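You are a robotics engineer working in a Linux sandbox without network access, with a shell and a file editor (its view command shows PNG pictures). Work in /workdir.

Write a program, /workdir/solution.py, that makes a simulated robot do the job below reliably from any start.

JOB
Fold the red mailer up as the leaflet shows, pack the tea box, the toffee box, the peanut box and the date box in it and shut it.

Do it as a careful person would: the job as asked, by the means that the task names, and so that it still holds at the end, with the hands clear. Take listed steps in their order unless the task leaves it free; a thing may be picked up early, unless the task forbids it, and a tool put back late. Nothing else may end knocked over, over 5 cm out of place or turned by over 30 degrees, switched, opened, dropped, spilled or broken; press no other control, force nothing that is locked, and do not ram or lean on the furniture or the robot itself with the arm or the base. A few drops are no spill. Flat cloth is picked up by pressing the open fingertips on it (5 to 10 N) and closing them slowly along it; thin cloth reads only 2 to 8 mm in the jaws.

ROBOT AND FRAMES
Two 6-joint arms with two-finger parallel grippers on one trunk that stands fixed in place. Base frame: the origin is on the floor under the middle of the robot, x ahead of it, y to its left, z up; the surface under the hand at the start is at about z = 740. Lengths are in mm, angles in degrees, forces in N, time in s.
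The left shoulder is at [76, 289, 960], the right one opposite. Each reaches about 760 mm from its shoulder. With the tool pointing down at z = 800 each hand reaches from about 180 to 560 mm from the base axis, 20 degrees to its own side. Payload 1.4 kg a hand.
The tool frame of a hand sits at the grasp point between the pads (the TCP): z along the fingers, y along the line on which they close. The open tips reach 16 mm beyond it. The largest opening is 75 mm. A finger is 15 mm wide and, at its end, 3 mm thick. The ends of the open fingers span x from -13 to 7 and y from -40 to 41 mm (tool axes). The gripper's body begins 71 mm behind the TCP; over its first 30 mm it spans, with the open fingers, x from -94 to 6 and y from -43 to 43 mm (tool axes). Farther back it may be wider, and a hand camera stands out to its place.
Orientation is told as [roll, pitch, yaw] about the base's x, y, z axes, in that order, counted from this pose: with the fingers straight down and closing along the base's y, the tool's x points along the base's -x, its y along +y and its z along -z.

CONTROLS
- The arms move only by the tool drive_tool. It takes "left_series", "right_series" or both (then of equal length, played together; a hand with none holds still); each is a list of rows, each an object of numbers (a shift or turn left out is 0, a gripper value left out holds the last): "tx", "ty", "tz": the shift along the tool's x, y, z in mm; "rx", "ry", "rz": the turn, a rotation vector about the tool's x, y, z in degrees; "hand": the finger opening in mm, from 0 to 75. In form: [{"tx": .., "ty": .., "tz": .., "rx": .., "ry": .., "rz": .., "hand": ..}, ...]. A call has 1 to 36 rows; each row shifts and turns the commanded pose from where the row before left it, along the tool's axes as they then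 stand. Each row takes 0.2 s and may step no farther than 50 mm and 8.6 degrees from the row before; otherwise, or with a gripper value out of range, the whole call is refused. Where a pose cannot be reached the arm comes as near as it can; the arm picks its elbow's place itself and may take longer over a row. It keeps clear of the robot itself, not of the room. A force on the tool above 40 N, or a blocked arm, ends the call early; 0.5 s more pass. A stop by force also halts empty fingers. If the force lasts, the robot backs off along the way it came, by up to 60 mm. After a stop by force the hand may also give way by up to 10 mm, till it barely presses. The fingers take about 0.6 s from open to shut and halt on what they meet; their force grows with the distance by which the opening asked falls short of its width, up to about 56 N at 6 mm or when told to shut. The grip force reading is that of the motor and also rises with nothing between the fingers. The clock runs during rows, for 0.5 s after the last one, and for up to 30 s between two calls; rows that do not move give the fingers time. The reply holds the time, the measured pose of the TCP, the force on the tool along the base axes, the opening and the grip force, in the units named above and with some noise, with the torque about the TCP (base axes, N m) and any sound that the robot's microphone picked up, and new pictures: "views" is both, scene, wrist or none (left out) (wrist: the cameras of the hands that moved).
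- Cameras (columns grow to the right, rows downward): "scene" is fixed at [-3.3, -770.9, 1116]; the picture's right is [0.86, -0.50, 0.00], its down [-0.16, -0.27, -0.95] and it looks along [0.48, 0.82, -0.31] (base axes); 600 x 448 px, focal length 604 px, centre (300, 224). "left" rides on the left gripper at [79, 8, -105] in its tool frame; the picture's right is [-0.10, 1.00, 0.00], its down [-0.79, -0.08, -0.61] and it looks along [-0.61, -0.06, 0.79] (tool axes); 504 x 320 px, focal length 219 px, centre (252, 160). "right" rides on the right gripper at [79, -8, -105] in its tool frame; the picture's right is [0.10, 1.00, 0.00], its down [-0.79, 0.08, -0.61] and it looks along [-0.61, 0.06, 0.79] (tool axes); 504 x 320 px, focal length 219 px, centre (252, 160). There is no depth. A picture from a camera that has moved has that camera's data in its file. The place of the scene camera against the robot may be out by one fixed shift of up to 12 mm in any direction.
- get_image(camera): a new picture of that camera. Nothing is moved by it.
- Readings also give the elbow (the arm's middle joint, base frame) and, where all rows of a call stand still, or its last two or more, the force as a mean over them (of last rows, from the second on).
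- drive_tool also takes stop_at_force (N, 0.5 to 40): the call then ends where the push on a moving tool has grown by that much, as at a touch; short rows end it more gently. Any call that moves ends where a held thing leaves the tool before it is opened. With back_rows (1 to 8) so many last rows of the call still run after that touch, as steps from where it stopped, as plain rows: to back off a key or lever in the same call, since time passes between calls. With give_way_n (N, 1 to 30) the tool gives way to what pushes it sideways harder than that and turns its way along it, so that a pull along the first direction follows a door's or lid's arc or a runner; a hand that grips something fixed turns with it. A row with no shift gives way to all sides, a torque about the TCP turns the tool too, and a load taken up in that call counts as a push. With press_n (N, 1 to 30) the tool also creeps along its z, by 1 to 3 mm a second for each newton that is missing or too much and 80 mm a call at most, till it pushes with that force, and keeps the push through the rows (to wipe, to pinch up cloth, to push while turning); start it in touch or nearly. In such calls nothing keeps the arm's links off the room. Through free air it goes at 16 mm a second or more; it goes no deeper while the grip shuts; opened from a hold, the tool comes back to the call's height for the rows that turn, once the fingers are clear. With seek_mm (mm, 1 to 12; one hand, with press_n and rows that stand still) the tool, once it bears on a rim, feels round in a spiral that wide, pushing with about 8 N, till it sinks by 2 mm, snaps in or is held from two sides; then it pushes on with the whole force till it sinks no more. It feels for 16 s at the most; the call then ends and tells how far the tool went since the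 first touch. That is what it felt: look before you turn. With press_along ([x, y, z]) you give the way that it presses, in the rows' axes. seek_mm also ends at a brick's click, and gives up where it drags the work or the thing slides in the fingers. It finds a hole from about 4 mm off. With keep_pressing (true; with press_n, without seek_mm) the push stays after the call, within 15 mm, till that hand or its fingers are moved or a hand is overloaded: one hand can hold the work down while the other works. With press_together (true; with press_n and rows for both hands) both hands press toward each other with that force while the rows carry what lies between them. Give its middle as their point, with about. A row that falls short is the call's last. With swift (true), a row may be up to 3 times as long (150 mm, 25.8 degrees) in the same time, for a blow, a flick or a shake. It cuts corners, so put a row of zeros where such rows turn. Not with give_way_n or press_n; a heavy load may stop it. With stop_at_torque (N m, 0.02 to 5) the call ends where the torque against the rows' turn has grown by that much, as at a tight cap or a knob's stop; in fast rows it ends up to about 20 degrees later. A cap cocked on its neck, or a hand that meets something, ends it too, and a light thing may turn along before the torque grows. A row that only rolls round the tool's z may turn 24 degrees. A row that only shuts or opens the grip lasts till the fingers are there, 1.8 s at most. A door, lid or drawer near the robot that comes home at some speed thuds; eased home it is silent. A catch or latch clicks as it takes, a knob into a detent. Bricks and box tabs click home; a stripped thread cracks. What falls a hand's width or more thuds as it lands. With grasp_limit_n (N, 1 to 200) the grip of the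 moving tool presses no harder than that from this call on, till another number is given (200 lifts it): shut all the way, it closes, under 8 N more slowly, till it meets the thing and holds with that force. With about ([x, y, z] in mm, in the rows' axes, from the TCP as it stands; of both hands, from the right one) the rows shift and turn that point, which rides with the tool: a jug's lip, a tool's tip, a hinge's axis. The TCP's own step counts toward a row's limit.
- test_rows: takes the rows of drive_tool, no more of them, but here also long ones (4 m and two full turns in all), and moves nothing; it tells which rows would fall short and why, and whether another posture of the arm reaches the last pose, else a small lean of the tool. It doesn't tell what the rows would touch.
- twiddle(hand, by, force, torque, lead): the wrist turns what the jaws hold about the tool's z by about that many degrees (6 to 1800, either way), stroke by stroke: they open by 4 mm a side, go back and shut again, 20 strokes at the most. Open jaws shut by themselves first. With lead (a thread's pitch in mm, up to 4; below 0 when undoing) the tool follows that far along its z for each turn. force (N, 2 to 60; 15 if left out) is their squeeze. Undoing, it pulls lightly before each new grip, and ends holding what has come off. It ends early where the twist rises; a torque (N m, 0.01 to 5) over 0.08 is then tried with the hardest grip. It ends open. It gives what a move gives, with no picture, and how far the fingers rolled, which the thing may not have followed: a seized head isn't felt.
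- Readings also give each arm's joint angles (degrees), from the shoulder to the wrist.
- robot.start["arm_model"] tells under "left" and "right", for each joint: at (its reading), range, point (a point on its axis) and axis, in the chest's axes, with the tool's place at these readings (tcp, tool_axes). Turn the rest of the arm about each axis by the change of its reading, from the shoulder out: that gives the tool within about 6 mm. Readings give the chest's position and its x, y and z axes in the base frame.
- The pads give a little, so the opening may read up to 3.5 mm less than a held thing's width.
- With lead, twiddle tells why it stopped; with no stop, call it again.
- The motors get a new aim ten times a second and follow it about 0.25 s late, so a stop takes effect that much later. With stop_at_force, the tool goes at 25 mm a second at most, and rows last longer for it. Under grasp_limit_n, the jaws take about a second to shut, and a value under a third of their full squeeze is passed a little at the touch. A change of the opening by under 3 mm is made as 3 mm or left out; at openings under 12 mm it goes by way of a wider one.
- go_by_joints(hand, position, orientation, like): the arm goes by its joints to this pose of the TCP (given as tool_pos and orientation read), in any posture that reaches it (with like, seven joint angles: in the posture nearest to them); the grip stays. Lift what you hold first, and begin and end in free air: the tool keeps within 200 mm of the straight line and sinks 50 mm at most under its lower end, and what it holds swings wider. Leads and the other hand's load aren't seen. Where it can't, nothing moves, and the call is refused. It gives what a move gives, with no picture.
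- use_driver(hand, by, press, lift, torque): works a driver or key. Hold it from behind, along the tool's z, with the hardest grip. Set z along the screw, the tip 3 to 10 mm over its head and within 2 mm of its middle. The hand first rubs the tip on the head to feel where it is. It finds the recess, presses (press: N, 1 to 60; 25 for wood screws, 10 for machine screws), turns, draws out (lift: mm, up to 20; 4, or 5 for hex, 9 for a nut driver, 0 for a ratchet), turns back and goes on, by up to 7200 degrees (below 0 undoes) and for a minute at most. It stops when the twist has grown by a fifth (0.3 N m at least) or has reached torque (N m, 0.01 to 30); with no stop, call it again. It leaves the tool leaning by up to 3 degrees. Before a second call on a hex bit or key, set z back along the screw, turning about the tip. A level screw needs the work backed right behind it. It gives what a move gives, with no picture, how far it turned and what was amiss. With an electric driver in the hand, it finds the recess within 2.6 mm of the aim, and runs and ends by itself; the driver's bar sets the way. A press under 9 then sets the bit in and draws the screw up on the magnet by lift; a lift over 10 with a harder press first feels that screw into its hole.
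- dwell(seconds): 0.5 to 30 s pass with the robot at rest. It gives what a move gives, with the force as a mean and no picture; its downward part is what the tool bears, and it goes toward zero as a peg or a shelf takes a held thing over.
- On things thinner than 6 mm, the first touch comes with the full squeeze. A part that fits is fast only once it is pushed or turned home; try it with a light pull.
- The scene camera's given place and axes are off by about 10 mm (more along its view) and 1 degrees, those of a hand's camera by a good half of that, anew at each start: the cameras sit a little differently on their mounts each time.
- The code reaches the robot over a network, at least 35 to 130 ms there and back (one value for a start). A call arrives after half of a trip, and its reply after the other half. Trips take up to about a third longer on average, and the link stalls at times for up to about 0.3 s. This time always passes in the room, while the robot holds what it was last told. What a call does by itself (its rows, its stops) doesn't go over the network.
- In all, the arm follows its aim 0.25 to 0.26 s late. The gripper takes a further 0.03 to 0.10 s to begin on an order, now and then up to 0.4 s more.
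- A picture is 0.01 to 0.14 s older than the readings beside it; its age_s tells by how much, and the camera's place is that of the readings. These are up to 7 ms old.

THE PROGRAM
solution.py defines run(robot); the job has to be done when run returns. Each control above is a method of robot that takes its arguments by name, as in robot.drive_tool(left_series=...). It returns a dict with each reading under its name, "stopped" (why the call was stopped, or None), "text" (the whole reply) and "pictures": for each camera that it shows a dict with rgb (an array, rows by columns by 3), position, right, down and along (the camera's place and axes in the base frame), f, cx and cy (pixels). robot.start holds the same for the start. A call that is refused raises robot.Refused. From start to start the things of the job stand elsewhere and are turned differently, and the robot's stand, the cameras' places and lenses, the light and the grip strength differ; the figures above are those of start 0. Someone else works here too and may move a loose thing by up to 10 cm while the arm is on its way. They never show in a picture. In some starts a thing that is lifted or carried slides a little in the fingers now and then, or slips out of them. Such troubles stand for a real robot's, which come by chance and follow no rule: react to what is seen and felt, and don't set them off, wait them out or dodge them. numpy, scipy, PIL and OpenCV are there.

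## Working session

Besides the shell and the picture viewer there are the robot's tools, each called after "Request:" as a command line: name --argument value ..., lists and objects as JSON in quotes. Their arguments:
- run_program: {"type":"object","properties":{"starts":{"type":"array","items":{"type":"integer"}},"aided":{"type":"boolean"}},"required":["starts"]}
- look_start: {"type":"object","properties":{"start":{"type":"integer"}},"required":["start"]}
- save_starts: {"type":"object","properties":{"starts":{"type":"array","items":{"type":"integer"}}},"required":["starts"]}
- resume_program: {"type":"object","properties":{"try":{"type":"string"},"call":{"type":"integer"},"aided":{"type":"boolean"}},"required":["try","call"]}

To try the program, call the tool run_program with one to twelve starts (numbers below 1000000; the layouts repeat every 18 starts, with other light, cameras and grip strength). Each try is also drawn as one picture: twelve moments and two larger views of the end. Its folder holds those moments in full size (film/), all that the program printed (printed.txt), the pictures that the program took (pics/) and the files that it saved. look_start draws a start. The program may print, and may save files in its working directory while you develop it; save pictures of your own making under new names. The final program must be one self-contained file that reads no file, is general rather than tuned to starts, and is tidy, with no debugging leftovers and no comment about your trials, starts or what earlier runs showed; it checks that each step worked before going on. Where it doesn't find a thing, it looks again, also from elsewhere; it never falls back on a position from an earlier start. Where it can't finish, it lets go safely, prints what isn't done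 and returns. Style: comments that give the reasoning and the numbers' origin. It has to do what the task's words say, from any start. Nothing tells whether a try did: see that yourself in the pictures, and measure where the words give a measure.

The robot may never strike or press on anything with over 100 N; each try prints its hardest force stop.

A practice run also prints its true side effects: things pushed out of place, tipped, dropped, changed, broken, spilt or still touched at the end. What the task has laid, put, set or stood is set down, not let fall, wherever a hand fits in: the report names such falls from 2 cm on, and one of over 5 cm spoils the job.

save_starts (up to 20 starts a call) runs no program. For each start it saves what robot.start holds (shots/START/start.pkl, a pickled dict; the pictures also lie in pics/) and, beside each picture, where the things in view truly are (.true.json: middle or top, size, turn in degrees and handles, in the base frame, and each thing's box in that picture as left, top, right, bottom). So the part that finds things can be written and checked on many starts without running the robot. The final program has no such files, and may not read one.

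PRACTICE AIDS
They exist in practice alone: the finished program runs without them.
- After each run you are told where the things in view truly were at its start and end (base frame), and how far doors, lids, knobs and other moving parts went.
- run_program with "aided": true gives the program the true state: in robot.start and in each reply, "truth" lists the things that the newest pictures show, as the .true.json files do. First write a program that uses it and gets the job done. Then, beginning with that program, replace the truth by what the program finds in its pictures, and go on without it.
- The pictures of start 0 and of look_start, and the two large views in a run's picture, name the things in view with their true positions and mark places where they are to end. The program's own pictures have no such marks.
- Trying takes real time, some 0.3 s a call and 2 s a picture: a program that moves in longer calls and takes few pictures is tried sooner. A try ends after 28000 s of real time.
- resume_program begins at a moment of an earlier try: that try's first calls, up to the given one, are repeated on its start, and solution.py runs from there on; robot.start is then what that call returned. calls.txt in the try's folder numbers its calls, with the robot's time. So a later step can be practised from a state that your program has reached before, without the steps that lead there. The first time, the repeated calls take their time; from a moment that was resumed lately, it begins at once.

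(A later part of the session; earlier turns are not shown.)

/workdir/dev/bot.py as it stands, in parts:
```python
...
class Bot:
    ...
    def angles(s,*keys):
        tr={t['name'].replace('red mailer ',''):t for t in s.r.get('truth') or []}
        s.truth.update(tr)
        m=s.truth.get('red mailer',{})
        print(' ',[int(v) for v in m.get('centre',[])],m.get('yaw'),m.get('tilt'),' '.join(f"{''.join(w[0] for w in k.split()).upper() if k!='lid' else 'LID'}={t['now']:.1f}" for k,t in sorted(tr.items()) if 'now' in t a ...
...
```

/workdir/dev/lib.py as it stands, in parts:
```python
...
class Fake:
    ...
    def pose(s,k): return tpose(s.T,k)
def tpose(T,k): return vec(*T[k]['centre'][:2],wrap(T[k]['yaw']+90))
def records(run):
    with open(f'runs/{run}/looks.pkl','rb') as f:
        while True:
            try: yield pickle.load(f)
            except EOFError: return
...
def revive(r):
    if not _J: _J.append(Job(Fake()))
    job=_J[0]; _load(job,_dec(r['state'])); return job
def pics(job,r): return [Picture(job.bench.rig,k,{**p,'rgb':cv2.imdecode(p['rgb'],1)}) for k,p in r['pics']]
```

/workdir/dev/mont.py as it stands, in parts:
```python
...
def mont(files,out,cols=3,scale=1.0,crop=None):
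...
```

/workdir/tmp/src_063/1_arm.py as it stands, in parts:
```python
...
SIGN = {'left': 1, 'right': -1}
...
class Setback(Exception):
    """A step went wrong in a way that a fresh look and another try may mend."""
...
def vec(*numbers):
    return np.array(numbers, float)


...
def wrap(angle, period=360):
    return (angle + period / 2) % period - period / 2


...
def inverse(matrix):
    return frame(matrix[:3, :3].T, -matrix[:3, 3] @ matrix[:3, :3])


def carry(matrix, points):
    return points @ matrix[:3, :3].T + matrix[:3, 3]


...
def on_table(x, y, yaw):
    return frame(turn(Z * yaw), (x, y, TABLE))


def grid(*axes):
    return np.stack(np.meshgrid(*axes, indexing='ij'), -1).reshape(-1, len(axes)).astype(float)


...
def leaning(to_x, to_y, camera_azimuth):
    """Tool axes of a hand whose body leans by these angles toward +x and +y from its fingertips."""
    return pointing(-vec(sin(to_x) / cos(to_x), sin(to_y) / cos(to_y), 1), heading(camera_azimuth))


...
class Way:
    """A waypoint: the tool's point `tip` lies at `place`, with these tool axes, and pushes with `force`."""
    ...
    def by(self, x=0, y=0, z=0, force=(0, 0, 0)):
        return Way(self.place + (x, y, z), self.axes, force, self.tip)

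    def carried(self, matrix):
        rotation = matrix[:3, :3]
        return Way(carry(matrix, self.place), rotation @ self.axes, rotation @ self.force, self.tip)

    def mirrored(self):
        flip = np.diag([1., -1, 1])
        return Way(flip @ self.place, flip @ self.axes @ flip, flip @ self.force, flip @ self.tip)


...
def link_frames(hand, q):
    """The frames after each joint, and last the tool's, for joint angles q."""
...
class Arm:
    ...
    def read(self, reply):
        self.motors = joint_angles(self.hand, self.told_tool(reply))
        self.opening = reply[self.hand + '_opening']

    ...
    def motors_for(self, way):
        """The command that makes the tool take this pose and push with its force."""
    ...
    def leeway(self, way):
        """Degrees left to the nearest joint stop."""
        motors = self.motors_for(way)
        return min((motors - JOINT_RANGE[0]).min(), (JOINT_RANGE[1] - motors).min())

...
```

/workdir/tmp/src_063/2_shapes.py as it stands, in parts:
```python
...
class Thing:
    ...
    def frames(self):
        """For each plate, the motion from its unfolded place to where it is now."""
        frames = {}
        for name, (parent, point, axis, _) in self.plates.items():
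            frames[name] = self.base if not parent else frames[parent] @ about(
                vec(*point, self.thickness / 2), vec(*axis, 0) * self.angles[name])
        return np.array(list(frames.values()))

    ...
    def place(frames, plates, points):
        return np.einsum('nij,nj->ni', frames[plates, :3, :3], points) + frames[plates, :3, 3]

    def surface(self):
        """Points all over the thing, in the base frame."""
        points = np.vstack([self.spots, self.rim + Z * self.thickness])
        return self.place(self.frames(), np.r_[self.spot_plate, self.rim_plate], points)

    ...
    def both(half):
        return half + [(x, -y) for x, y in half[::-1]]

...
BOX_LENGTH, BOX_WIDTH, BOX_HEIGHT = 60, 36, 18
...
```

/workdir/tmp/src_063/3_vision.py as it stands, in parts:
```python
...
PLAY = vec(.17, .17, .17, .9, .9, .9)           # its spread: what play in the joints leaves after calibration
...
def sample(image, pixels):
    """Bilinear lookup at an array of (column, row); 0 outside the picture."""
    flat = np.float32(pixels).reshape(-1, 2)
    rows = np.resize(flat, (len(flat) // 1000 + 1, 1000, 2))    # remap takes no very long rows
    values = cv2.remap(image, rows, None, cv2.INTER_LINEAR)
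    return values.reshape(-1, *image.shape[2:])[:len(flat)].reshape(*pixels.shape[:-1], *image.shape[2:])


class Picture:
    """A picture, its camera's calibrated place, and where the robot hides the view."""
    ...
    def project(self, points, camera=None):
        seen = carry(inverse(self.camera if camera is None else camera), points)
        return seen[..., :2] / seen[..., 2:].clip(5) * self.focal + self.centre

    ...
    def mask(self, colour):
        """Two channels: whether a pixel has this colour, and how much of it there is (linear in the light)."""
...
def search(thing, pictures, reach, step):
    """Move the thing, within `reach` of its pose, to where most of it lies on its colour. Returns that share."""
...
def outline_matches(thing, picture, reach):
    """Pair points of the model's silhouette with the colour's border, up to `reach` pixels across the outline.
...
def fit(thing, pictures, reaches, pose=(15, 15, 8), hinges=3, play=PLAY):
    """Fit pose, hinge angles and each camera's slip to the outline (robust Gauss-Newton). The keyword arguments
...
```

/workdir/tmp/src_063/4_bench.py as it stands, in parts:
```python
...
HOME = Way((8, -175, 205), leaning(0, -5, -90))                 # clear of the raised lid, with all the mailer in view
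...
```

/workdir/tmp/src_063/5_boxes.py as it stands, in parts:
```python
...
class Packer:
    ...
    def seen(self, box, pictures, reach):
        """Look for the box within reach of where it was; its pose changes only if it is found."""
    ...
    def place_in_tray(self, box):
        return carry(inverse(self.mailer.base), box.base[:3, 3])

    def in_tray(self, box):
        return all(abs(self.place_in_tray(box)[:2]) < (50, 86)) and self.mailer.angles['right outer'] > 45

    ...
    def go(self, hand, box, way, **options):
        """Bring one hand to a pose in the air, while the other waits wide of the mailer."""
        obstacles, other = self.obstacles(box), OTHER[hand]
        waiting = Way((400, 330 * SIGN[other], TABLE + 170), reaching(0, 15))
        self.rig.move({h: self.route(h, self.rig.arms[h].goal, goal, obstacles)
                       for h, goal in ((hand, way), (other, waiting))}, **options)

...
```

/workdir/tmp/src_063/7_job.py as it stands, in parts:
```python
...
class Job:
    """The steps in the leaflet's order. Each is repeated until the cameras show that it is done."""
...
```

```bash
cd /workdir && cat src/3_vision.py; cat ov | head -30; cat dev/lib.py | head -40
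```

```text
# ---------------------------------------------------------------------------------------------------------- seeing

FOCUS = vec(0, 0, 220)                          # a camera's own small error is a turn about this point, and a shift
PLAY = vec(.17, .17, .17, .9, .9, .9)           # its spread: what play in the joints leaves after calibration
OPEN_TIPS = np.array([(5.5, -38.7, 16), (5.5, 38.7, 16)])   # the open fingers' ends as their own camera sees them


def told_camera(data):
    axes = np.column_stack([data['right'], data['down'], data['along']])
    return frame(pointing(axes[:, 2], axes[:, 0]), data['position'])


def sample(image, pixels):
    """Bilinear lookup at an array of (column, row); 0 outside the picture."""
    flat = np.float32(pixels).reshape(-1, 2)
    rows = np.resize(flat, (len(flat) // 1000 + 1, 1000, 2))    # remap takes no very long rows
    values = cv2.remap(image, rows, None, cv2.INTER_LINEAR)
    return values.reshape(-1, *image.shape[2:])[:len(flat)].reshape(*pixels.shape[:-1], *image.shape[2:])


class Picture:
    """A picture, its camera's calibrated place, and where the robot hides the view."""

    def __init__(self, rig, name, data):
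        self.rig, self.name, self.told = rig, name, told_camera(data)
        self.focal, self.centre = data['f'], vec(data['cx'], data['cy']) - .5
        self.slip, self.masks = np.zeros(6), {}
        if name in SIGN:
            self.motors = joint_angles(name, self.told @ inverse(rig.arms[name].mount))
        self.mounted = self.place_for(rig.arms[name].error if name in SIGN else rig.scene_error)
        self.rgb = self.balanced(np.float32(data['rgb']))
        self.hsv = cv2.cvtColor(cv2.GaussianBlur(self.rgb, (0, 0), .7) / 255, cv2.COLOR_RGB2HSV)
        self.clear = self.clear_view()

    def balanced(self, rgb):
        """Take out the light's and the camera's cast by making the table a neutral 160."""
        table = sample(rgb, self.project(grid(np.arange(300, 680, 10), np.arange(-500, 500, 10), [TABLE])))
        table = table[(table.min(1) > 70) & (table.min(1) > .75 * table.max(1))]
        return rgb * (160 / np.median(table, 0)) if len(table) > 20 else rgb

    def place_for(self, error):
        if self.name not in SIGN:
            return self.told @ frame(turn(error[:3]), error[3:])
        arm = self.rig.arms[self.name]
        return arm.links(self.motors, error)[-1] @ arm.camera_mount(error)

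    @property
    def camera(self):
        return self.mounted @ about(FOCUS, self.slip[:3], self.slip[3:])

    def project(self, points, camera=None):
        seen = carry(inverse(self.camera if camera is None else camera), points)
        return seen[..., :2] / seen[..., 2:].clip(5) * self.focal + self.centre

    def rays(self, pixels):
        return unit(np.c_[(pixels - self.centre) / self.focal, np.ones(len(pixels))]) @ self.camera[:3, :3].T

    def clear_view(self):
        """1 where neither the arms' model nor anything dark grey (grippers, trunk) is in the way."""
        value, grey = self.hsv[..., 2], self.hsv[..., 1] < .2
        hidden = cv2.morphologyEx(np.uint8(grey & (value < .3)), cv2.MORPH_OPEN, np.ones((7, 7)))
        view = inverse(self.camera)
        for arm in self.rig.arms.values():
            solids = hand_solids(arm.hand, round(arm.opening))
            for solid in solids[:-2] if arm.hand == self.name else solids:
                corners = carry(arm.links(arm.motors)[-1], solid)
                if carry(view, corners)[:, 2].min() > 10:
                    cv2.fillConvexPoly(hidden, cv2.convexHull(np.int32(self.project(corners))), 1)
            balls = arm.limbs(arm.motors)
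            for ball, seen in zip(balls, carry(view, balls)):
                if seen[2] > 70:
                    cv2.circle(hidden, np.int32(self.project(ball)).tolist(), int(38 * self.focal / seen[2]), 1, -1)
        hidden[[0, -1]] = hidden[:, [0, -1]] = 1
        return np.float32(1 - cv2.dilate(hidden, np.ones((9, 9))))

    def mask(self, colour):
        """Two channels: whether a pixel has this colour, and how much of it there is (linear in the light)."""
        if colour not in self.masks:
            hue, tolerance, least, most = colour
            hues, saturation, value = np.moveaxis(self.hsv, -1, 0)
            mask = ((abs(wrap(hues - hue)) < tolerance) & (saturation > least) & (saturation <= most)
                    & (saturation * value > .025))
            mask = cv2.morphologyEx(np.float32(mask), cv2.MORPH_CLOSE, np.ones((3, 3)))     # over creases and print
            mask = cv2.morphologyEx(mask, cv2.MORPH_OPEN, np.ones((3, 3)))                  # less colour fringes
            if colour in BOX_COLOURS.values():                                              # whole, whatever their print
                joined = cv2.morphologyEx(np.uint8(mask), cv2.MORPH_CLOSE, np.ones((9, 9)))
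                for patch in cv2.findContours(joined, cv2.RETR_EXTERNAL, cv2.CHAIN_APPROX_SIMPLE)[0]:
                    cv2.fillConvexPoly(mask, cv2.convexHull(patch), 1)
            self.masks[colour] = np.dstack([mask, self.rgb @ np.float32(cos(hue - vec(0, 120, 240)))])
        return self.masks[colour]

    def evidence(self, colour):
        """1 where the colour is, -1 where it plainly isn't, 0 where the robot is in the way."""
        mask = self.mask(colour)[..., 0]
        return mask - (1 - mask) * self.clear


def search(thing, pictures, reach, step):
    """Move the thing, within `reach` of its pose, to where most of it lies on its colour. Returns that share."""
    spots = carry(inverse(thing.base), thing.place(thing.frames(), thing.spot_plate, thing.spots))
    spots = spots[::1 + len(spots) // 200]
    maps = [cv2.GaussianBlur(picture.evidence(thing.colour), (0, 0), 1.5) for picture in pictures]
    reach, step = vec(*reach), vec(*step)
    for _ in range(4):
        xs, ys, yaws = (at + s * np.arange(-(r // s), r // s + 1) for at, r, s in zip(thing.pose, reach, step))
        shifts, best = grid(xs, ys, [TABLE + thing.lift]), -np.inf
        for yaw in yaws:
            points = shifts[:, None] + spots @ turn(yaw * Z).T
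            scores = sum(sample(image, picture.project(points)).mean(1).clip(0) for picture, image in zip(pictures, maps))
            if scores.max() > best:
                best, thing.pose = scores.max(), vec(*shifts[scores.argmax(), :2], yaw)
        reach, step = step * 1.01, step / 2
    return best


def outline_matches(thing, picture, reach):
    """Pair points of the model's silhouette with the colour's border, up to `reach` pixels across the outline.
    Returns their plates, unfolded places, outward normals and matched pixels, and how many points were in view."""
    frames, plates = thing.frames(), np.tile(thing.rim_plate, 2)
    low, high, ahead = (picture.project(thing.place(frames, plates, np.tile(thing.rim + shift, (2, 1))))
                        for shift in (0, Z * thing.thickness, thing.rim_way))
    normals = unit(ahead - low)[:, ::-1] * (1, -1) * np.repeat([1, -1], len(thing.rim))[:, None]
    upper = ((high - low) * normals).sum(1) > 0                 # which face of the plate makes the outline there
    pixels = np.where(upper[:, None], high, low)
    keep = np.flatnonzero((sample(picture.clear, pixels + 2 * normals) > .99)
                          & (np.linalg.norm(ahead - low, axis=1) > .15))
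    keep = keep[np.isinf(thing.depth(frames, picture.camera[:3, 3], picture.rays((pixels + 2.5 * normals)[keep])))]
    points = np.tile(thing.rim, (2, 1)) + upper[:, None] * Z * thing.thickness
    if thing.screen:
        keep = keep[~thing.screen.hides(picture.camera[:3, 3], thing.place(frames, plates, points)[keep])]
    offsets = np.arange(-reach - 3, reach + 3.1, .5)
    lines = pixels[keep, None] + offsets[:, None] * normals[keep, None]
    inside, amount = np.moveaxis(sample(picture.mask(thing.colour), lines), -1, 0)
    fall = amount[:, 3:-7] - amount[:, 7:-3]                    # over 2 px, at the offsets from -reach - 0.5 on
    border = (inside[:, :-12] + inside[:, 3:-9] > .7) & (inside[:, 12:] < .5) & (sample(picture.clear, lines[:, 12:]) > .5)
    peaks = fall[:, 1:-1] * border * (fall[:, 1:-1] >= np.maximum(fall[:, :-2], fall[:, 2:]))
    at = (peaks / (1 + (offsets[6:-6] / reach) ** 2)).argmax(1)
    rows = np.flatnonzero(peaks[np.arange(len(at)), at] > 6)    # well over the grain
    before, peak, after = (fall[rows, at[rows] + k] for k in range(3))
    offset = offsets[at[rows] + 6] + (after - before) / (4 * (2 * peak - before - after) + 1e-6)
    found = keep[rows]
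    return plates[found], points[found], normals[found], pixels[found] + offset[:, None] * normals[found], len(keep)


def fit(thing, pictures, reaches, pose=(15, 15, 8), hinges=3, play=PLAY):
    """Fit pose, hinge angles and each camera's slip to the outline (robust Gauss-Newton). The keyword arguments
    tell how far each may be from what is now believed. Returns the share of the outline that is where it should be."""
    names, own = list(thing.angles), 3 + len(thing.angles)
    prior = np.r_[thing.pose, list(thing.angles.values()), np.ravel([picture.slip for picture in pictures])]
    stiffness = np.r_[pose, np.broadcast_to(hinges, len(names)), np.tile(play, len(pictures))].clip(1e-3) ** -2.
    state = prior
    for reach in reaches:
        matches = [outline_matches(thing, picture, reach) for picture in pictures]
        for _ in range(3):
            frames, agreeing = thing.frames(), 0
            normal, slope = np.diag(stiffness), stiffness * (state - prior)
            for n, (picture, (plates, unfolded, normals, targets, _)) in enumerate(zip(pictures, matches)):
                points, camera = thing.place(frames, plates, unfolded), picture.camera
                seen = carry(inverse(camera), points)
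                miss = ((picture.project(points) - targets) * normals).sum(1)
                gain = np.c_[normals, -(normals * seen[:, :2]).sum(1) / seen[:, 2]] * picture.focal / seen[:, 2:]
                rows = np.zeros((len(miss), len(state)))
                rows[:, own + 6 * n:own + 6 * n + 6] = -np.c_[np.radians(np.cross(seen - FOCUS, gain)), gain]
                gain = gain @ camera[:3, :3].T                  # pixels of miss per mm that a point moves
                rows[:, :3] = np.c_[gain[:, :2], np.radians(np.cross(points - frames[0, :3, 3], gain)[:, 2])]
                for k, name in enumerate(names, 1):
                    _, point, axis, _ = thing.plates[name]
                    lever = points - carry(frames[k], vec(*point, thing.thickness / 2))
                    swing = np.cross(frames[k, :3, :2] @ axis, lever)
                    rows[:, 2 + k] = np.radians((swing * gain).sum(1)) * thing.moves[k, plates]
                weights = .5 / (1 + (miss / max(.7, reach / 4)) ** 2)
                normal += rows.T @ (rows * weights[:, None])
                slope += rows.T @ (weights * miss)
                agreeing += (abs(miss) < 1.5).sum()
            state = state - np.linalg.solve(normal, slope)
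            thing.pose, thing.angles = state[:3], dict(zip(names, state[3:own]))
            for n, picture in enumerate(pictures):
                part = slice(own + 6 * n, own + 6 * n + 6)
                picture.slip, picture.doubt = state[part], np.linalg.inv(normal[part, part])
    return agreeing / max(sum(match[4] for match in matches), 12)


def covered(thing, frames, picture):
    """The pixels that the thing would cover."""
    image = np.zeros(picture.clear.shape, np.uint8)
    for outline, motion in zip(thing.outlines, frames):
        corners = np.int32(picture.project(carry(motion, outline)) * 8)
        cv2.polylines(cv2.fillPoly(image, [corners], 1, shift=3), [corners], True, 1, shift=3)
    return image > 0


def scan(thing, pictures, name, angles):
    """Set a hinge to the angle at which the thing best covers its colour, and at which its plates' edges lie best on
    edges in the pictures, which also works for red before red. Between equals, the believed angle is kept."""
    believed, rim, scores = thing.angles[name], thing.moves[thing.index(name)][thing.rim_plate], []
    evidence = [picture.evidence(thing.colour) for picture in pictures]
    shades = [np.log(cv2.GaussianBlur(picture.rgb[..., 0], (0, 0), .7) + 25) for picture in pictures]
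    for angle in angles:
        thing.angles[name] = angle
        frames, score = thing.frames(), -.3 * min(abs(angle - believed), 25)
        points, ahead = (thing.place(frames, thing.rim_plate[rim], thing.rim[rim] + Z * thing.thickness / 2 + shift)
                         for shift in (0, thing.rim_way[rim]))
        for picture, colour, shade in zip(pictures, evidence, shades):
            eye, pixels = picture.camera[:3, 3], picture.project(points)
            along = picture.project(ahead) - pixels
            across = sample(shade, pixels[:, None] + np.arange(-3, 4)[:, None] * (unit(along)[:, None, ::-1] * (1, -1)))
            contrast = abs(across[:, 2:] - across[:, :-2]).max(1)
            weights = ~thing.hides(eye, points) * sample(picture.clear, pixels) * np.linalg.norm(along, axis=1).clip(0, 1.2)
            score += weights @ np.log(contrast.clip(.04, .2) / .1) + colour[covered(thing, frames, picture)].sum() / 15
        scores.append(score)
    thing.angles[name] = angles[np.argmax(scores)]


def fingertips_in(picture):
    """Pixels of the ends of the fully open fingers, None where one doesn't stand out from what is behind it."""
    mount, found = picture.rig.arms[picture.name].mount, []
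    for tip in OPEN_TIPS:
        end = picture.project(tip, mount)
        along = unit(end - picture.project(tip - 20 * Z, mount))
        steps = np.arange(-28, 28, .25)
        pixels = end + steps[:, None, None] * along + steps[:, None] * (along[1], -along[0])
        value = sample(picture.rgb[..., 0].copy(), pixels)     # red: alike for the table and the card
        dark, bright = np.percentile(value[:60], 4), np.median(value[150:])
        shape = cv2.morphologyEx(np.uint8(value < (dark + bright) / 2), cv2.MORPH_OPEN, np.ones((9, 9)))
        count, labels, stats, _ = cv2.connectedComponentsWithStats(shape)
        found.append(None)
        if count > 1 and bright > 1.7 * dark:
            rows, columns = np.nonzero(labels == 1 + stats[1:, cv2.CC_STAT_AREA].argmax())
            if rows.min() == 0 and 40 < rows.max() < 200:
                found[-1] = pixels[rows.max(), int(columns[rows > rows.max() - 10].mean() + .5)]
    return found


def calibrate(rig, blank, pictures):
    """Fit the errors of both arms and of the scene camera, and the blank's pose, to pictures of the flat blank."""
    believed, sights = blank.pose, []
    for picture in pictures:
        picture.slip = np.zeros(6)
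        search(blank, [picture], (60, 60, 12), (12, 12, 4))
        if fit(blank, [picture], (20, 12, 7, 4, 2), pose=(0, 0, 0), hinges=0, play=PLAY * 30) > .6:
            whiten = np.linalg.cholesky(np.linalg.inv(picture.doubt + np.diag(PLAY ** 2))).T
            sights.append((picture, inverse(blank.base) @ picture.camera, whiten))
        blank.pose = believed
    names = [picture.name for picture, _, _ in sights]
    if min(names.count('left'), names.count('right')) < 2:
        raise Setback("the hands' cameras didn't make out the flat blank")
    tips = {}                                                   # they tie each camera to its own fingers
    for hand in SIGN:
        for finger, pixels in enumerate(zip(*[fingertips_in(p) for p in pictures if p.name == hand])):
            pixels = [pixel for pixel in pixels if pixel is not None]
            if len(pixels) > 2:
                tips[hand, finger] = np.median(pixels, 0)

    def errors(x):
        return {'left': ARM_ERROR + x[:21] * ARM_SPREAD, 'right': ARM_ERROR + x[21:42] * ARM_SPREAD,
                'scene': x[42:48] * SCENE_SPREAD}

    def misses(x):
        error, base, result = errors(x), on_table(*(believed + x[48:])), [x[:48]]
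        for picture, camera, whiten in sights:
            slip = inverse(picture.place_for(error[picture.name])) @ base @ camera
            result.append(whiten @ np.r_[turn_vector(slip), carry(slip, FOCUS) - FOCUS])
        for (hand, finger), pixel in tips.items():
            mount = rig.arms[hand].camera_mount(error[hand])
            result.append((sights[names.index(hand)][0].project(OPEN_TIPS[finger], mount) - pixel) / .6)
        return np.concatenate(result)

    x = np.zeros(51)
    for tolerance in (100, 30, 8, 3, 3):                        # Gauss-Newton, ever less trusting of outliers
        miss = misses(x)
        slopes = np.array([misses(x + nudge) - miss for nudge in np.eye(len(x)) / 100]).T * 100
        weights = np.r_[np.ones(48), (1 + (miss[48:] / tolerance) ** 2) ** -.5]
        x = x - np.linalg.lstsq(slopes * weights[:, None], miss * weights, rcond=None)[0]
    blank.pose, rig.scene_error = believed + x[48:], errors(x)['scene']
    for hand, arm in rig.arms.items():
        arm.error = errors(x)[hand]
        arm.goal = arm.way(arm.aim)
    for picture in pictures:
        picture.slip, picture.mounted = np.zeros(6), picture.place_for(errors(x)[picture.name])
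    return np.sqrt(np.mean(misses(x)[48:] ** 2))


#!/usr/bin/env python3
"""ov run n [n..]: overlay of the model after look"""
exec(open('/workdir/dev/lib.py').read())
sys.path.insert(0,'dev'); from mont import mont
ims=[]; raw='-r' in sys.argv
for r in records(sys.argv[1]):
    if r['kind']=='look' and str(r['n']) in sys.argv[2:]:
        job=revive(r); b=job.bench; P=pics(job,r)[-3:]; b.rig.pictures=lambda *a:P
        try: b.look()
        except Setback as e: print(e)
        m=b.mailer; F=m.frames(); print(_v(m.pose),{_ab(k):round(v) for k,v in m.angles.items()})
        for p in P:
            u=p.project(m.surface()); c=(u.min(0)+u.max(0))/2; s=max((u.max(0)-u.min(0)+30)/(420,320))
            px=grid(np.arange(-160,160),np.arange(-210,210))[:,::-1].reshape(320,420,2)*s+c; im=np.uint8(sample(p.rgb.clip(0,255),px))[...,::-1].copy()
            for t in [m]+[x for x in b.boxes if x.lift]:
                W=t.place(t.frames(),t.rim_plate,t.rim+Z*(1.5 if t is m else 18)); W=W[~m.hides(p.camera[:3,3],W)]
                for q in [] if raw else (p.project(W)-c)/s+(210,160): cv2.circle(im,np.int32(q.round()).tolist(),0,(0,255,255))
            ims.append(im if p.name=='scene' else im[::-1,::-1].copy())
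mont(ims,'tmp/m.png',3)
import os; os.environ['OMP_NUM_THREADS']='1'
import sys,glob,pickle,json,time
os.chdir('/workdir'); _src=''.join(open(f).read() for f in sorted(glob.glob('src/[0-9]_*.py'))); exec(compile(_src,'solution.py','exec'))
_h=open('dev/hook.py').read(); exec(_h[:_h.index('class _Spy')])
class Fake:
    Refused=KeyboardInterrupt
    def __init__(s,n=0):
        s.start=pickle.load(open(f'shots/{n}/start.pkl','rb')); s.T={}
        for c in ('scene','left','right'): s.T.update({t['name']:t for t in json.load(open(f'shots/{n}/pics/000_{c}.true.json'))['things']})
    def pose(s,k): return tpose(s.T,k)
def tpose(T,k): return vec(*T[k]['centre'][:2],wrap(T[k]['yaw']+90))
def records(run):
    with open(f'runs/{run}/looks.pkl','rb') as f:
        while True:
            try: yield pickle.load(f)
            except EOFError: return
_J=[]
def revive(r):
    if not _J: _J.append(Job(Fake()))
    job=_J[0]; _load(job,_dec(r['state'])); return job
def pics(job,r): return [Picture(job.bench.rig,k,{**p,'rgb':cv2.imdecode(p['rgb'],1)}) for k,p in r['pics']]
```

```bash
cd /workdir && cat > dev/t9.py <<'E'
exec(open('/workdir/dev/lib.py').read())
sys.path.insert(0,'dev'); from mont import mont
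for r in records('063_start24'):
    if r['kind']=='seen' and r['n']==286 and r['pics']:
        job=revive(r); P=pics(job,r)[-6:]; b=[x for x in job.bench.boxes if x.name[:3]=='tof'][0]; b.lift=0
        b.pose=vec(480,0,0); print(search(b,P,(290,660,0),(12,12,1)),b.pose,[round(float(search(b,[p],(0,0,0),(.1,.1,.1))),2) for p in P]); q=b.pose
        b.pose=vec(350,380,0); print(search(b,P,(24,24,0),(12,12,1)),b.pose,[round(float(search(b,[p],(0,0,0),(.1,.1,.1))),2) for p in P])
        ims=[]
        for p in P[:2]+P[3:5]:
            im=np.uint8(p.rgb.clip(0,255))[...,::-1].copy(); im[p.mask(b.colour)[...,0]>0]=(0,255,0)
            cv2.circle(im,np.int32(p.project(vec(*q[:2],750))).tolist(),9,(255,0,0),2); ims.append(cv2.resize(im,(480,320)))
        mont(ims,'tmp/m.png',2); break
E
python3 dev/t9.py
```

```text
1.1392627 [351.  378.    0.2] [0.0, 0.0, 0.8, 0.0, 0.35, 0.0]
1.1381867 [350.  365.   -1.8] [0.0, 0.0, 0.84, 0.0, 0.27, 0.0]
```

```bash
cd /workdir && cat > dev/t9.py <<'E'
exec(open('/workdir/dev/lib.py').read())
sys.path.insert(0,'dev'); from mont import mont
ims=[]
for r in records('063_start24'):
    if r['kind']=='seen' and r['n'] in (286,294) and r['pics']:
        job=revive(r); P=pics(job,r)[-6:]; b=[x for x in job.bench.boxes if x.name[:3]=='tof'][0]; b.lift=0
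        b.pose=vec(480,0,0); search(b,P,(290,660,0),(12,12,1)); search(b,P,(12,12,90),(4,4,10)); rough=b.pose; print(rough,[p.name for p in P])
        for i,p in enumerate(P):
            c=p.project(vec(*rough[:2],749)); 
            if not sample(np.ones_like(p.clear),c): continue
            b.pose=vec(350,381,0); print(i,p.name,c,sample(p.mask(b.colour),c)[0],fit(b,[p],(14,9,6,4,3),(15,15,30),play=PLAY*2),b.pose,outline_matches(b,p,3)[4])
            px=grid(np.arange(-80,80),np.arange(-100,100))[:,::-1].reshape(160,200,2)*.5+c; im=np.uint8(sample(p.rgb.clip(0,255),px))[...,::-1].copy(); m=sample(p.mask(b.colour),px)[...,0]>.5
            im[cv2.morphologyEx(np.uint8(m),cv2.MORPH_GRADIENT,np.ones((2,2)))>0]=(0,255,0); ims.append(im)
mont(ims,'tmp/m.png',4)
E
python3 dev/t9.py
```

```text
[350.5 378.   -1. ] ['scene', 'left', 'right', 'scene', 'left', 'right']Traceback (most recent call last):
  File "/workdir/dev/t9.py", line 10, in <module>
    if not sample(np.ones_like(p.clear),c): continue
           ~~~~~~^^^^^^^^^^^^^^^^^^^^^^^^^
  File "solution.py", line 499, in sample
    return values.reshape(-1, *image.shape[2:])[:len(flat)].reshape(*pixels.shape[:-1], *image.shape[2:])
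           ~~~~~~~~~~~~~~~~~~~~~~~~~~~~~~~~~~~~~~~~~~~~~~~~~~~~~~~~^^^^^^^^^^^^^^^^^^^^^^^^^^^^^^^^^^^^^^
TypeError: reshape() takes exactly 1 argument (0 given)
```

```bash
cd /workdir && sed -i 's/np.ones_like(p.clear),c)/np.ones_like(p.clear),c[None])[0]/' dev/t9.py && python3 dev/t9.py
```

```text
[350.5 378.   -1. ] ['scene', 'left', 'right', 'scene', 'left', 'right']
2 right [248.3 246.8] 1.0 0.9642857142857143 [350.7 381.4  -0.9] 29
[352.  362.    9.2] ['scene', 'left', 'right', 'scene', 'left', 'right']
2 right [248.5 244.3] 1.0 0.9655172413793104 [349.4 382.1  -0. ] 29
```

```bash
cd /workdir && cat > dev/t9.py <<'E'
exec(open('/workdir/dev/lib.py').read())
job=Job(Fake()); rig=job.bench.rig; d0=rig.robot.start['pictures']['right']; G=grid(np.arange(240,761,40),np.arange(-620,-99,40),[749])
def cover(view):
    for h,w in (('right',view),('left',view.mirrored())):
        a=rig.arms[h]; w=w.carried(on_table(405,0,0)); a.motors=a.motors_for(w); lee=a.leeway(w)
    out=0
    for h in SIGN:
        a=rig.arms[h]; C=link_frames(h,a.motors)[-1]@a.mount
        p=Picture(rig,h,{**d0,'rgb':np.full_like(d0['rgb'],160),'position':C[:3,3],'right':C[:3,0],'down':C[:3,1],'along':C[:3,2]})
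        ok=np.min([sample(p.clear,p.project(G+o)) for o in grid((-20,20),(-20,20),[0])],0)>.9
        out=np.maximum(out,ok*219/carry(inverse(p.camera),G)[:,2].clip(50))
    return [f'lee {lee:<10.0f}']+[''.join('.' if v==0 else str(min(9,int(v*10))) for v in row) for row in out.reshape(14,14)][::-1]
V=[HOME,Way((0,-330,210),leaning(-10,0,180)),Way((60,-420,170),leaning(-10,0,180)),Way((-30,-360,250),leaning(0,0,180)),Way((0,-500,240),leaning(0,0,-120)),Way((0,-260,240),leaning(0,-5,110))]
for rows in zip(*map(cover,V)): print('  '.join(rows))
E
python3 dev/t9.py
```

```text
lee 12          lee 22          lee 23          lee 2           lee 0           lee 6         
............44  ......44444333  ....4444.....4  .....33333333.  .55554........  .......445555.
.............6  4.....44444444  ....5444.....4  .....444433333  66555.........  ........455566
............76  44....44444444  ....5555....55  .....444443334  66555......33.  ........555566
............76  554...4444.444  5...555....555  .....444444444  66655.....433.  .34.....555666
...........876  555...5555..45  66..666...6655  4....44444.444  7665....444333  .4444....5566.
...........776  5555..5555..55  77666666666666  55...4444...44  .666...4444433  .44444...5666.
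.......3...776  66666666655555  7777777777777.  555..5555...55  .7665554444433  444444555566..
.......3333776  66666666666666  888888888877..  55555555555555  ..665555444443  444445555666..
.......3333776  .7777777777766  ........998...  66665555555555  ..766555444...  .4444555666...
.......3333776  .......8777777  ..............  66666666666666  ...6655.......  ......55666...
.......3333766  ..............  ..............  .7766666666666  ...6665.......  .......666....
.......3333766  ..............  ..............  ...........776  ....6655......  .......667....
.......3333766  ..............  ..............  ..............  ....6665554...  ....55666.....
...........766  ..............  ..............  ..............  ....7665554444  ..5555667.....
```

```bash
cd /workdir && sed -i 's/^V=.*/V=[Way((-110,-380,170),leaning(8,0,180)),Way((-110,-400,190),leaning(0,0,180)),Way((-130,-400,150),leaning(5,0,180)),Way((-100,-450,150),leaning(10,0,170)),Way((20,-350,210),leaning(-10,0,180)),Way((70,-420,170),leaning(-10,0,180))]/' dev/t9.py && python3 dev/t9.py
```

```text
lee 17          lee 20          lee 25          lee 18          lee 20          lee 21        
..........3444  ........33333.  ..........3333  .............4  .....444443333  ....4444.....4
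..........4444  .........3333.  ..........4444  ............44  4....444444444  ....5555.....4
...........444  ....44....3333  ...........444  ............55  44...44444.444  ....5555....55
............44  ....44444..444  ............44  ............55  55....5544..44  6...555....555
............44  ....44444...44  .............4  ............55  555...5555..55  66..666..66666
.....5555....4  ....44444....4  ..............  ............55  6655..55555555  77777666666666
.....5555.....  ....5555.....4  ....5555......  ..5555.....66.  66666666666666  8777777777777.
.....5555.....  5....555.....5  .....555......  ..6666....666.  77777666666666  988888888888..
6....666.....5  66...555...555  .....666.....5  ...666...6666.  ..777777777777  ..........9...
66...666....66  66...666..6655  6....666....66  ...677..7777..  ............87  ..............
777..766..6666  76666666666666  77...77...6666  ...777..7777..  ..............  ..............
77777777777777  77777777777666  877..77..77777  77777888888...  ..............  ..............
88888877777777  8888877777777.  8888888888777.  88888888888...  ..............  ..............
....888888888.  .........8888.  .99999988888..  899999........  ..............  ..............
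```

```bash
cd /workdir && ./ed <<'E'
@@ 5
ASIDE = 325                                     # boxes farther than this to the side are clear of the folding hands
==>
ASIDE = 325                                     # boxes farther than this to the side are clear of the folding hands
# Two rounds of views, each of which shows the tray and the table to both sides of it, near and far.
ROUNDS = [[HOME, Way(near, leaning(4, 0, 180)), Way(far, leaning(-10, 0, 180))]
          for near, far in (((-110, -400, 190), (20, -350, 210)), ((-100, -450, 150), (70, -420, 170)))]
@@ 5
        """Search tray and table: in the given pictures, then twice from over the middle and over both sides."""
...
                    self.bench.both(view)
==>
        """Search tray and table: in the given pictures, then in new ones."""
        before = box.pose
        for views in ([None] if pictures else []) + ROUNDS:
            if views:
                pictures = []
                for view in views:
                    self.bench.both(view)
E
cat > dev/t9.py <<'E'
exec(open('/workdir/dev/lib.py').read())
sys.path.insert(0,'dev'); from mont import mont
ims=[]
for run,n in (('063_start22',317),('063_start47',297),('063_start25',368)):
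  for r in records(run):
    if r['n']==n and r['pics']: keep=r['pics']
    if r['kind']=='seen' and r['n']==n:
        r['pics']=keep; job=revive(r); b=[x for x in job.bench.boxes if x.name==r['args'][0]][0]; P=pics(job,r)[-2 if b.lift else -1:]; was=b.pose
        print(job.packer.seen(b,P,r['args'][1]),was,b.pose,tpose(r['T'],b.name))
        for p in P:
            c=p.project(vec(*b.pose[:2],749)); s=.6 if not b.lift else .35
            px=grid(np.arange(-120,120),np.arange(-150,150))[:,::-1].reshape(240,300,2)*s+c; im=np.uint8(sample(p.rgb.clip(0,255),px))[...,::-1].copy(); m=sample(p.mask(b.colour),px)[...,0]>.5
            im[cv2.morphologyEx(np.uint8(m),cv2.MORPH_GRADIENT,np.ones((2,2)))>0]=(0,255,0)
            for q in (p.project(b.place(b.frames(),b.rim_plate,b.rim+18*Z))-c)/s+(150,120): cv2.circle(im,np.int32(q.round()).tolist(),1,(0,255,255))
            ims.append(im)
mont(ims,'tmp/m.png',4)
E
python3 dev/t9.py
```

```text
True [ 508.6 -340.6   63.6] [ 514.7 -393.2   64.5] [ 518. -411. -114.]
True [396.  345.9  -0.2] [389.3 321.6  -0.8] [385. 308. 178.]
True [387.8 -41.7   3.1] [367.6 -51.2  99.9] [ 382.  -44. -177.]
```

View /workdir/tmp/m.png

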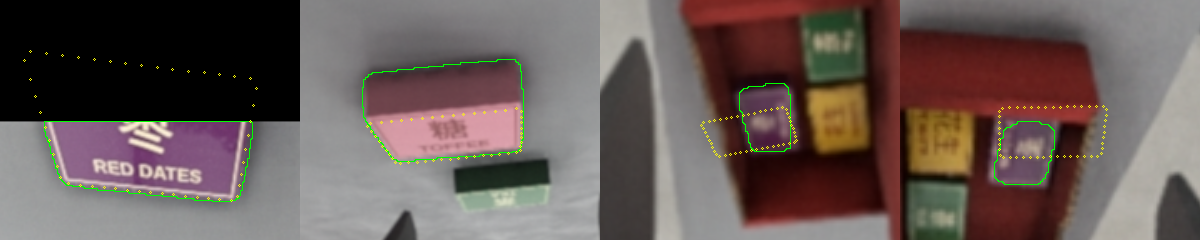

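```bash
cd /workdir && cat > dev/t9.py <<'E'
exec(open('/workdir/dev/lib.py').read())
E=[]
for run in sorted(glob.glob('runs/063*')):
  for r in records(run[5:]):
    if r['pics']: keep=r['pics']
    if r['kind']=='seen' and r['args'][1]==30:
        r['pics']=keep; job=revive(r); b=[x for x in job.bench.boxes if x.name==r['args'][0]][0]; P=pics(job,r)[-2:]; was=b.pose; T=tpose(r['T'],b.name)+job.bench.gauge
        def e(p): d=p-T; d[2]=wrap(d[2],180); return d
        s0=search(b,P,(30,30,0),(12,12,1)); s1=search(b,P,(12,12,90),(4,4,10)); rough=b.pose
        f=fit(b,P,(4,3),(4,4,8),play=PLAY*2); p2=b.pose
        b.pose=was; job.packer.seen(b,P,30); E.append(np.r_[s0,s1,f,e(was),e(rough),e(p2),e(b.pose)])
E=np.array(E); np.set_printoptions(precision=2); print(len(E)); print(E.min(0)); print(E.max(0)); print(E.std(0))
E
python3 dev/t9.py
```

```text
48
[  0.28   0.29   0.17  -2.87  -5.59  -1.53  -2.62 -10.11 -12.28  -1.88  -9.55  -6.98 -14.05 -11.21 -85.34]
[ 1.82  1.83  0.93  6.13  6.92  1.96  3.22  5.4  11.79  3.35  2.74  3.72 15.31 16.84 89.5 ]
[ 0.45  0.45  0.21  2.23  4.19  0.76  1.08  2.87  4.27  0.97  1.74  1.67  3.47  3.86 21.55]
```

```bash
cd /workdir && ./ed <<'E'
@@ 5
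        before, fits = box.pose, []
...
        box.pose = box.pose if found else before
==>
        def fitted(pose, reaches, spread):
            box.pose, shots = pose, [picture for picture in pictures if picture.shows(box.colour, middle)]
            support = fit(box, shots, reaches, spread, play=PLAY * 2)
            forget_slips(shots)
            return support, box.pose

        before, found = box.pose, False
        forget_slips(pictures)
        if search(box, pictures, (min(reach, 290), reach, 0), (12, 12, 1)) > .1:
            share = search(box, pictures, (12, 12, 90), (4, 4, 10))
            rough, middle = box.pose, carry(box.base, BOX_HEIGHT / 2 * Z)
            if self.in_tray(box):                               # in its shade the colour ends short of the outline
                found = fitted(rough, (4, 3), (4, 4, 8))[0] + share > .3
            else:                                               # a small picture of a box fits several turns
                fits = [fitted(rough + yaw * Z, (14, 9, 6, 4, 3), (15, 15, 30)) for yaw in (0, 45, 90, 135)]
                support, box.pose = max(fits, key=lambda result: result[0])
                found = support > .4
        box.pose = box.pose if found else before
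@@ 5
        arm, planned = self.rig.arms[hand], box.pose
...
        way = grasp.carried(box.base)
==>
        arm, over_walls = self.rig.arms[hand], 55 * self.in_tray(box)
        for _ in range(3):
            planned = box.pose
            self.go(hand, box, grasp.carried(box.base).by(z=45 + over_walls), grips={hand: 75})
            if not over_walls and not self.seen(box, self.rig.pictures(hand), 36):
                raise Setback(f'the {box.name} is no longer there')
            box.pose[2] = planned[2] + wrap(box.pose[2] - planned[2], 180)
            if np.linalg.norm(box.pose[:2] - planned[:2]) < 7:  # else someone may still be moving it
                break
        way = grasp.carried(box.base)
@@ 3
    def evidence(self, colour):
==>
    def shows(self, colour, point):
        return sample(self.mask(colour), self.project(point))[0] > 0

    def evidence(self, colour):
@@ 3
def search(thing, pictures, reach, step):
==>
def forget_slips(pictures):
    for picture in pictures:
        picture.slip = np.zeros(6)


def search(thing, pictures, reach, step):
@@ 3
    for picture in pictures:
        picture.slip = np.zeros(6)
        search(blank
==>
    forget_slips(pictures)
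    for picture in pictures:
        search(blank
@@ 4
            for picture in pictures:
                picture.slip = np.zeros(6)
==>
            forget_slips(pictures)
E
cat > dev/t9.py <<'E'
exec(open('/workdir/dev/lib.py').read())
from multiprocessing import Pool
def one(run):
  out=[]; n=0; m=0
  for r in records(run[5:]):
    if r['pics']: keep=r['pics']
    if r['kind']=='seen' and r['args'][1]==30 or r['kind']=='look' and 'right wall' in r['step']:
        r['pics']=keep; job=revive(r); P=pics(job,r)[-2:]
        for b in job.bench.boxes:
            was=bool(b.lift); b.pose=job.mailer.pose; f=job.packer.seen(b,P,48); n+=was; m+=not was
            if f!=was: out.append((r['n'],b.name[:3],was))
  return run[-7:],n,m,out
for x in Pool(4).map(one,sorted(glob.glob('runs/063*'))): print(*x)
E
python3 dev/t9.py
```

```text
start22 10 10 []
start24 10 10 []
start25 10 10 [(368, 'tof', False)]
start26 10 10 [(372, 'tea', True)]
start30 10 10 []
start36 10 10 []
start37 10 10 []
start45 10 10 []
start47 10 10 [(295, 'tof', False)]
start49 10 10 []
start50 10 10 []
start53 10 10 []
```

```bash
cd /workdir && cat > dev/t8.py <<'E'
exec(open('/workdir/dev/lib.py').read())
sys.path.insert(0,'dev'); from mont import mont
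ims=[]
for run,n,name in (('063_start25',368,'tof'),('063_start47',295,'tof'),('063_start26',372,'tea')):
  for r in records(run):
    if r['n']==n and r['pics']: keep=r['pics']
    if r['kind']=='seen' and r['n']==n:
        r['pics']=keep; job=revive(r); b=[x for x in job.bench.boxes if x.name[:3]==name][0]; P=pics(job,r)[-2:]; b.pose=job.mailer.pose
        print(search(b,P,(48,48,0),(12,12,1)),search(b,P,(12,12,90),(4,4,10)),job.packer.place_in_tray(b),[(x.name[:3],job.packer.place_in_tray(x)) for x in job.bench.boxes if x.lift])
        for p in P:
            c=p.project(vec(*job.mailer.pose[:2],760)); s=.75
            px=grid(np.arange(-100,100),np.arange(-100,100))[:,::-1].reshape(200,200,2)*s+c; im=np.uint8(sample(p.rgb.clip(0,255),px))[...,::-1].copy(); m=sample(p.mask(b.colour),px)[...,0]>.5
            im[cv2.morphologyEx(np.uint8(m),cv2.MORPH_GRADIENT,np.ones((2,2)))>0]=(0,255,0); ims.append(im)
mont(ims,'tmp/m.png',6)
E
python3 dev/t8.py
```

```text
0.5254363 0.5262773 [-24.9 -15.7   0. ] [('tea', array([35.8, 31.8,  3. ])), ('pea', array([ 20.9, -30.2,   3. ])), ('dat', array([-18., -35.,   3.]))]
0.32480937 0.32759598 [ 21.5 -37.7   0. ] [('dat', array([ 25., -35.,   3.]))]
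0.089477226 0.0931262 [28.2 44.4  3. ] [('tea', array([28.2, 44.4,  3. ])), ('pea', array([ 25., -35.,   3.]))]
```

View /workdir/tmp/m.png

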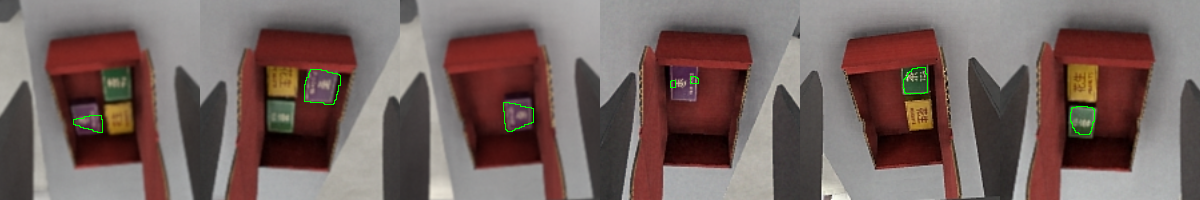

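```bash
cd /workdir && ./ed <<'E'
@@ 3
    def evidence(self, colour):
        """1 where the colour is, -1 where it plainly isn't, 0 where the robot is in the way."""
        mask = self.mask(colour)[..., 0]
        return mask - (1 - mask) * self.clear
==>
    def ignore(self, colour, thing):
        cv2.fillConvexPoly(self.mask(colour), cv2.convexHull(np.int32(self.project(thing.surface()))), (0, 0))

    def evidence(self, colour, against=1):
        """1 where the colour is, -`against` where it plainly isn't, 0 where the robot is in the way."""
        mask = self.mask(colour)[..., 0]
        return mask - against * (1 - mask) * self.clear
@@ 3
    maps = [cv2.GaussianBlur(picture.evidence(thing.colour), (0, 0), 1.5) for picture in pictures]
==>
    against = .3 if thing.lift else 1                           # in the tray's red shade a box is only half its colour
    maps = [cv2.GaussianBlur(picture.evidence(thing.colour, against), (0, 0), 1.5) for picture in pictures]
@@ 5
        forget_slips(pictures)
        if search(
==>
        forget_slips(pictures)
        for picture, other in product(pictures, self.boxes):
            if other.lift and other is not box:                 # purple beside red blurs into the toffee box's pink
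                picture.ignore(box.colour, other)
        if search(
@@ 5
                found = fitted(rough, (4, 3), (4, 4, 8))[0] + share > .3
==>
                fitted(rough, (4, 3), (4, 4, 8))
                found = share > .3
@@ 5
        before = box.pose
        for views in
...
        raise Setback(f"the {box.name} isn't in view")
==>
        before = box.pose, box.lift
        for views in ([None] if pictures else []) + ROUNDS:
            if views:
                pictures = []
                for view in views:
                    self.bench.both(view)
                    pictures += self.rig.pictures()
            tray = [(self.mailer.pose, 3, pictures[1:3], 48)] if self.mailer.angles['right outer'] > 45 else []
            table = [(vec(480, 0, 0), 0, pictures, 660)]
            for box.pose, box.lift, shots, reach in tray + table if before[1] else table + tray:
                if self.seen(box, shots, reach):
                    return
        box.pose, box.lift = before
        raise Setback(f"the {box.name} isn't in view")
@@ 1
from itertools import cycle
==>
from itertools import cycle, product
E
cat > dev/t9.py <<'E'
exec(open('/workdir/dev/lib.py').read())
from multiprocessing import Pool
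S=[]; s0=search
def search(*a): S.append(s0(*a)); return S[-1]
def one(run):
  pos=[]; neg=[]; E=[]
  for r in records(run[5:]):
    if r['pics']: keep=r['pics']
    if r['kind']=='seen' and r['args'][1]==30 or r['kind']=='look' and 'right wall' in r['step']:
        r['pics']=keep
        for i in range(4):
            job=revive(r); P=pics(job,r)[-2:]; b=job.bench.boxes[i]
            was=bool(b.lift); b.pose=job.mailer.pose; b.lift=3; f=job.packer.seen(b,P,48); (pos if was else neg).append((round(float(S[-1]),2),b.name[:3]))
            if was: d=b.pose-tpose(r['T'],b.name)-job.bench.gauge; d[2]=wrap(d[2],180); E.append(abs(d))
  return run[-7:],min(pos),max(neg),np.max(E,0)
for x in Pool(4).map(one,sorted(glob.glob('runs/063*'))): print(*x)
E
python3 dev/t9.py
```

```text
start22 (0.95, 'tea') (0.0, 'tof') [2.  3.8 1.5]
start24 (0.87, 'tea') (0.0, 'tof') [1.1 2.6 3.4]
start25 (0.79, 'dat') (0.0, 'tof') [2.8 6.4 7.2]
start26 (0.64, 'tea') (0.0, 'tof') [1.6 6.  8.8]
start30 (0.91, 'tea') (0.0, 'tof') [1.9 3.8 1.3]
start36 (0.53, 'tea') (0.0, 'tof') [2.5 5.7 2.7]
start37 (0.75, 'dat') (0.0, 'tof') [ 3.7  4.7 10.9]
start45 (0.8, 'dat') (0.0, 'tof') [3.4 4.2 8.8]
start47 (1.0, 'dat') (0.0, 'tof') [2.1 2.5 3.8]
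start49 (0.71, 'dat') (0.0, 'tof') [3.3 1.7 5.1]
start50 (0.74, 'tea') (0.0, 'tof') [1.2 5.  3.4]
start53 (0.96, 'tea') (0.0, 'tof') [2.9 2.9 4.5]
```

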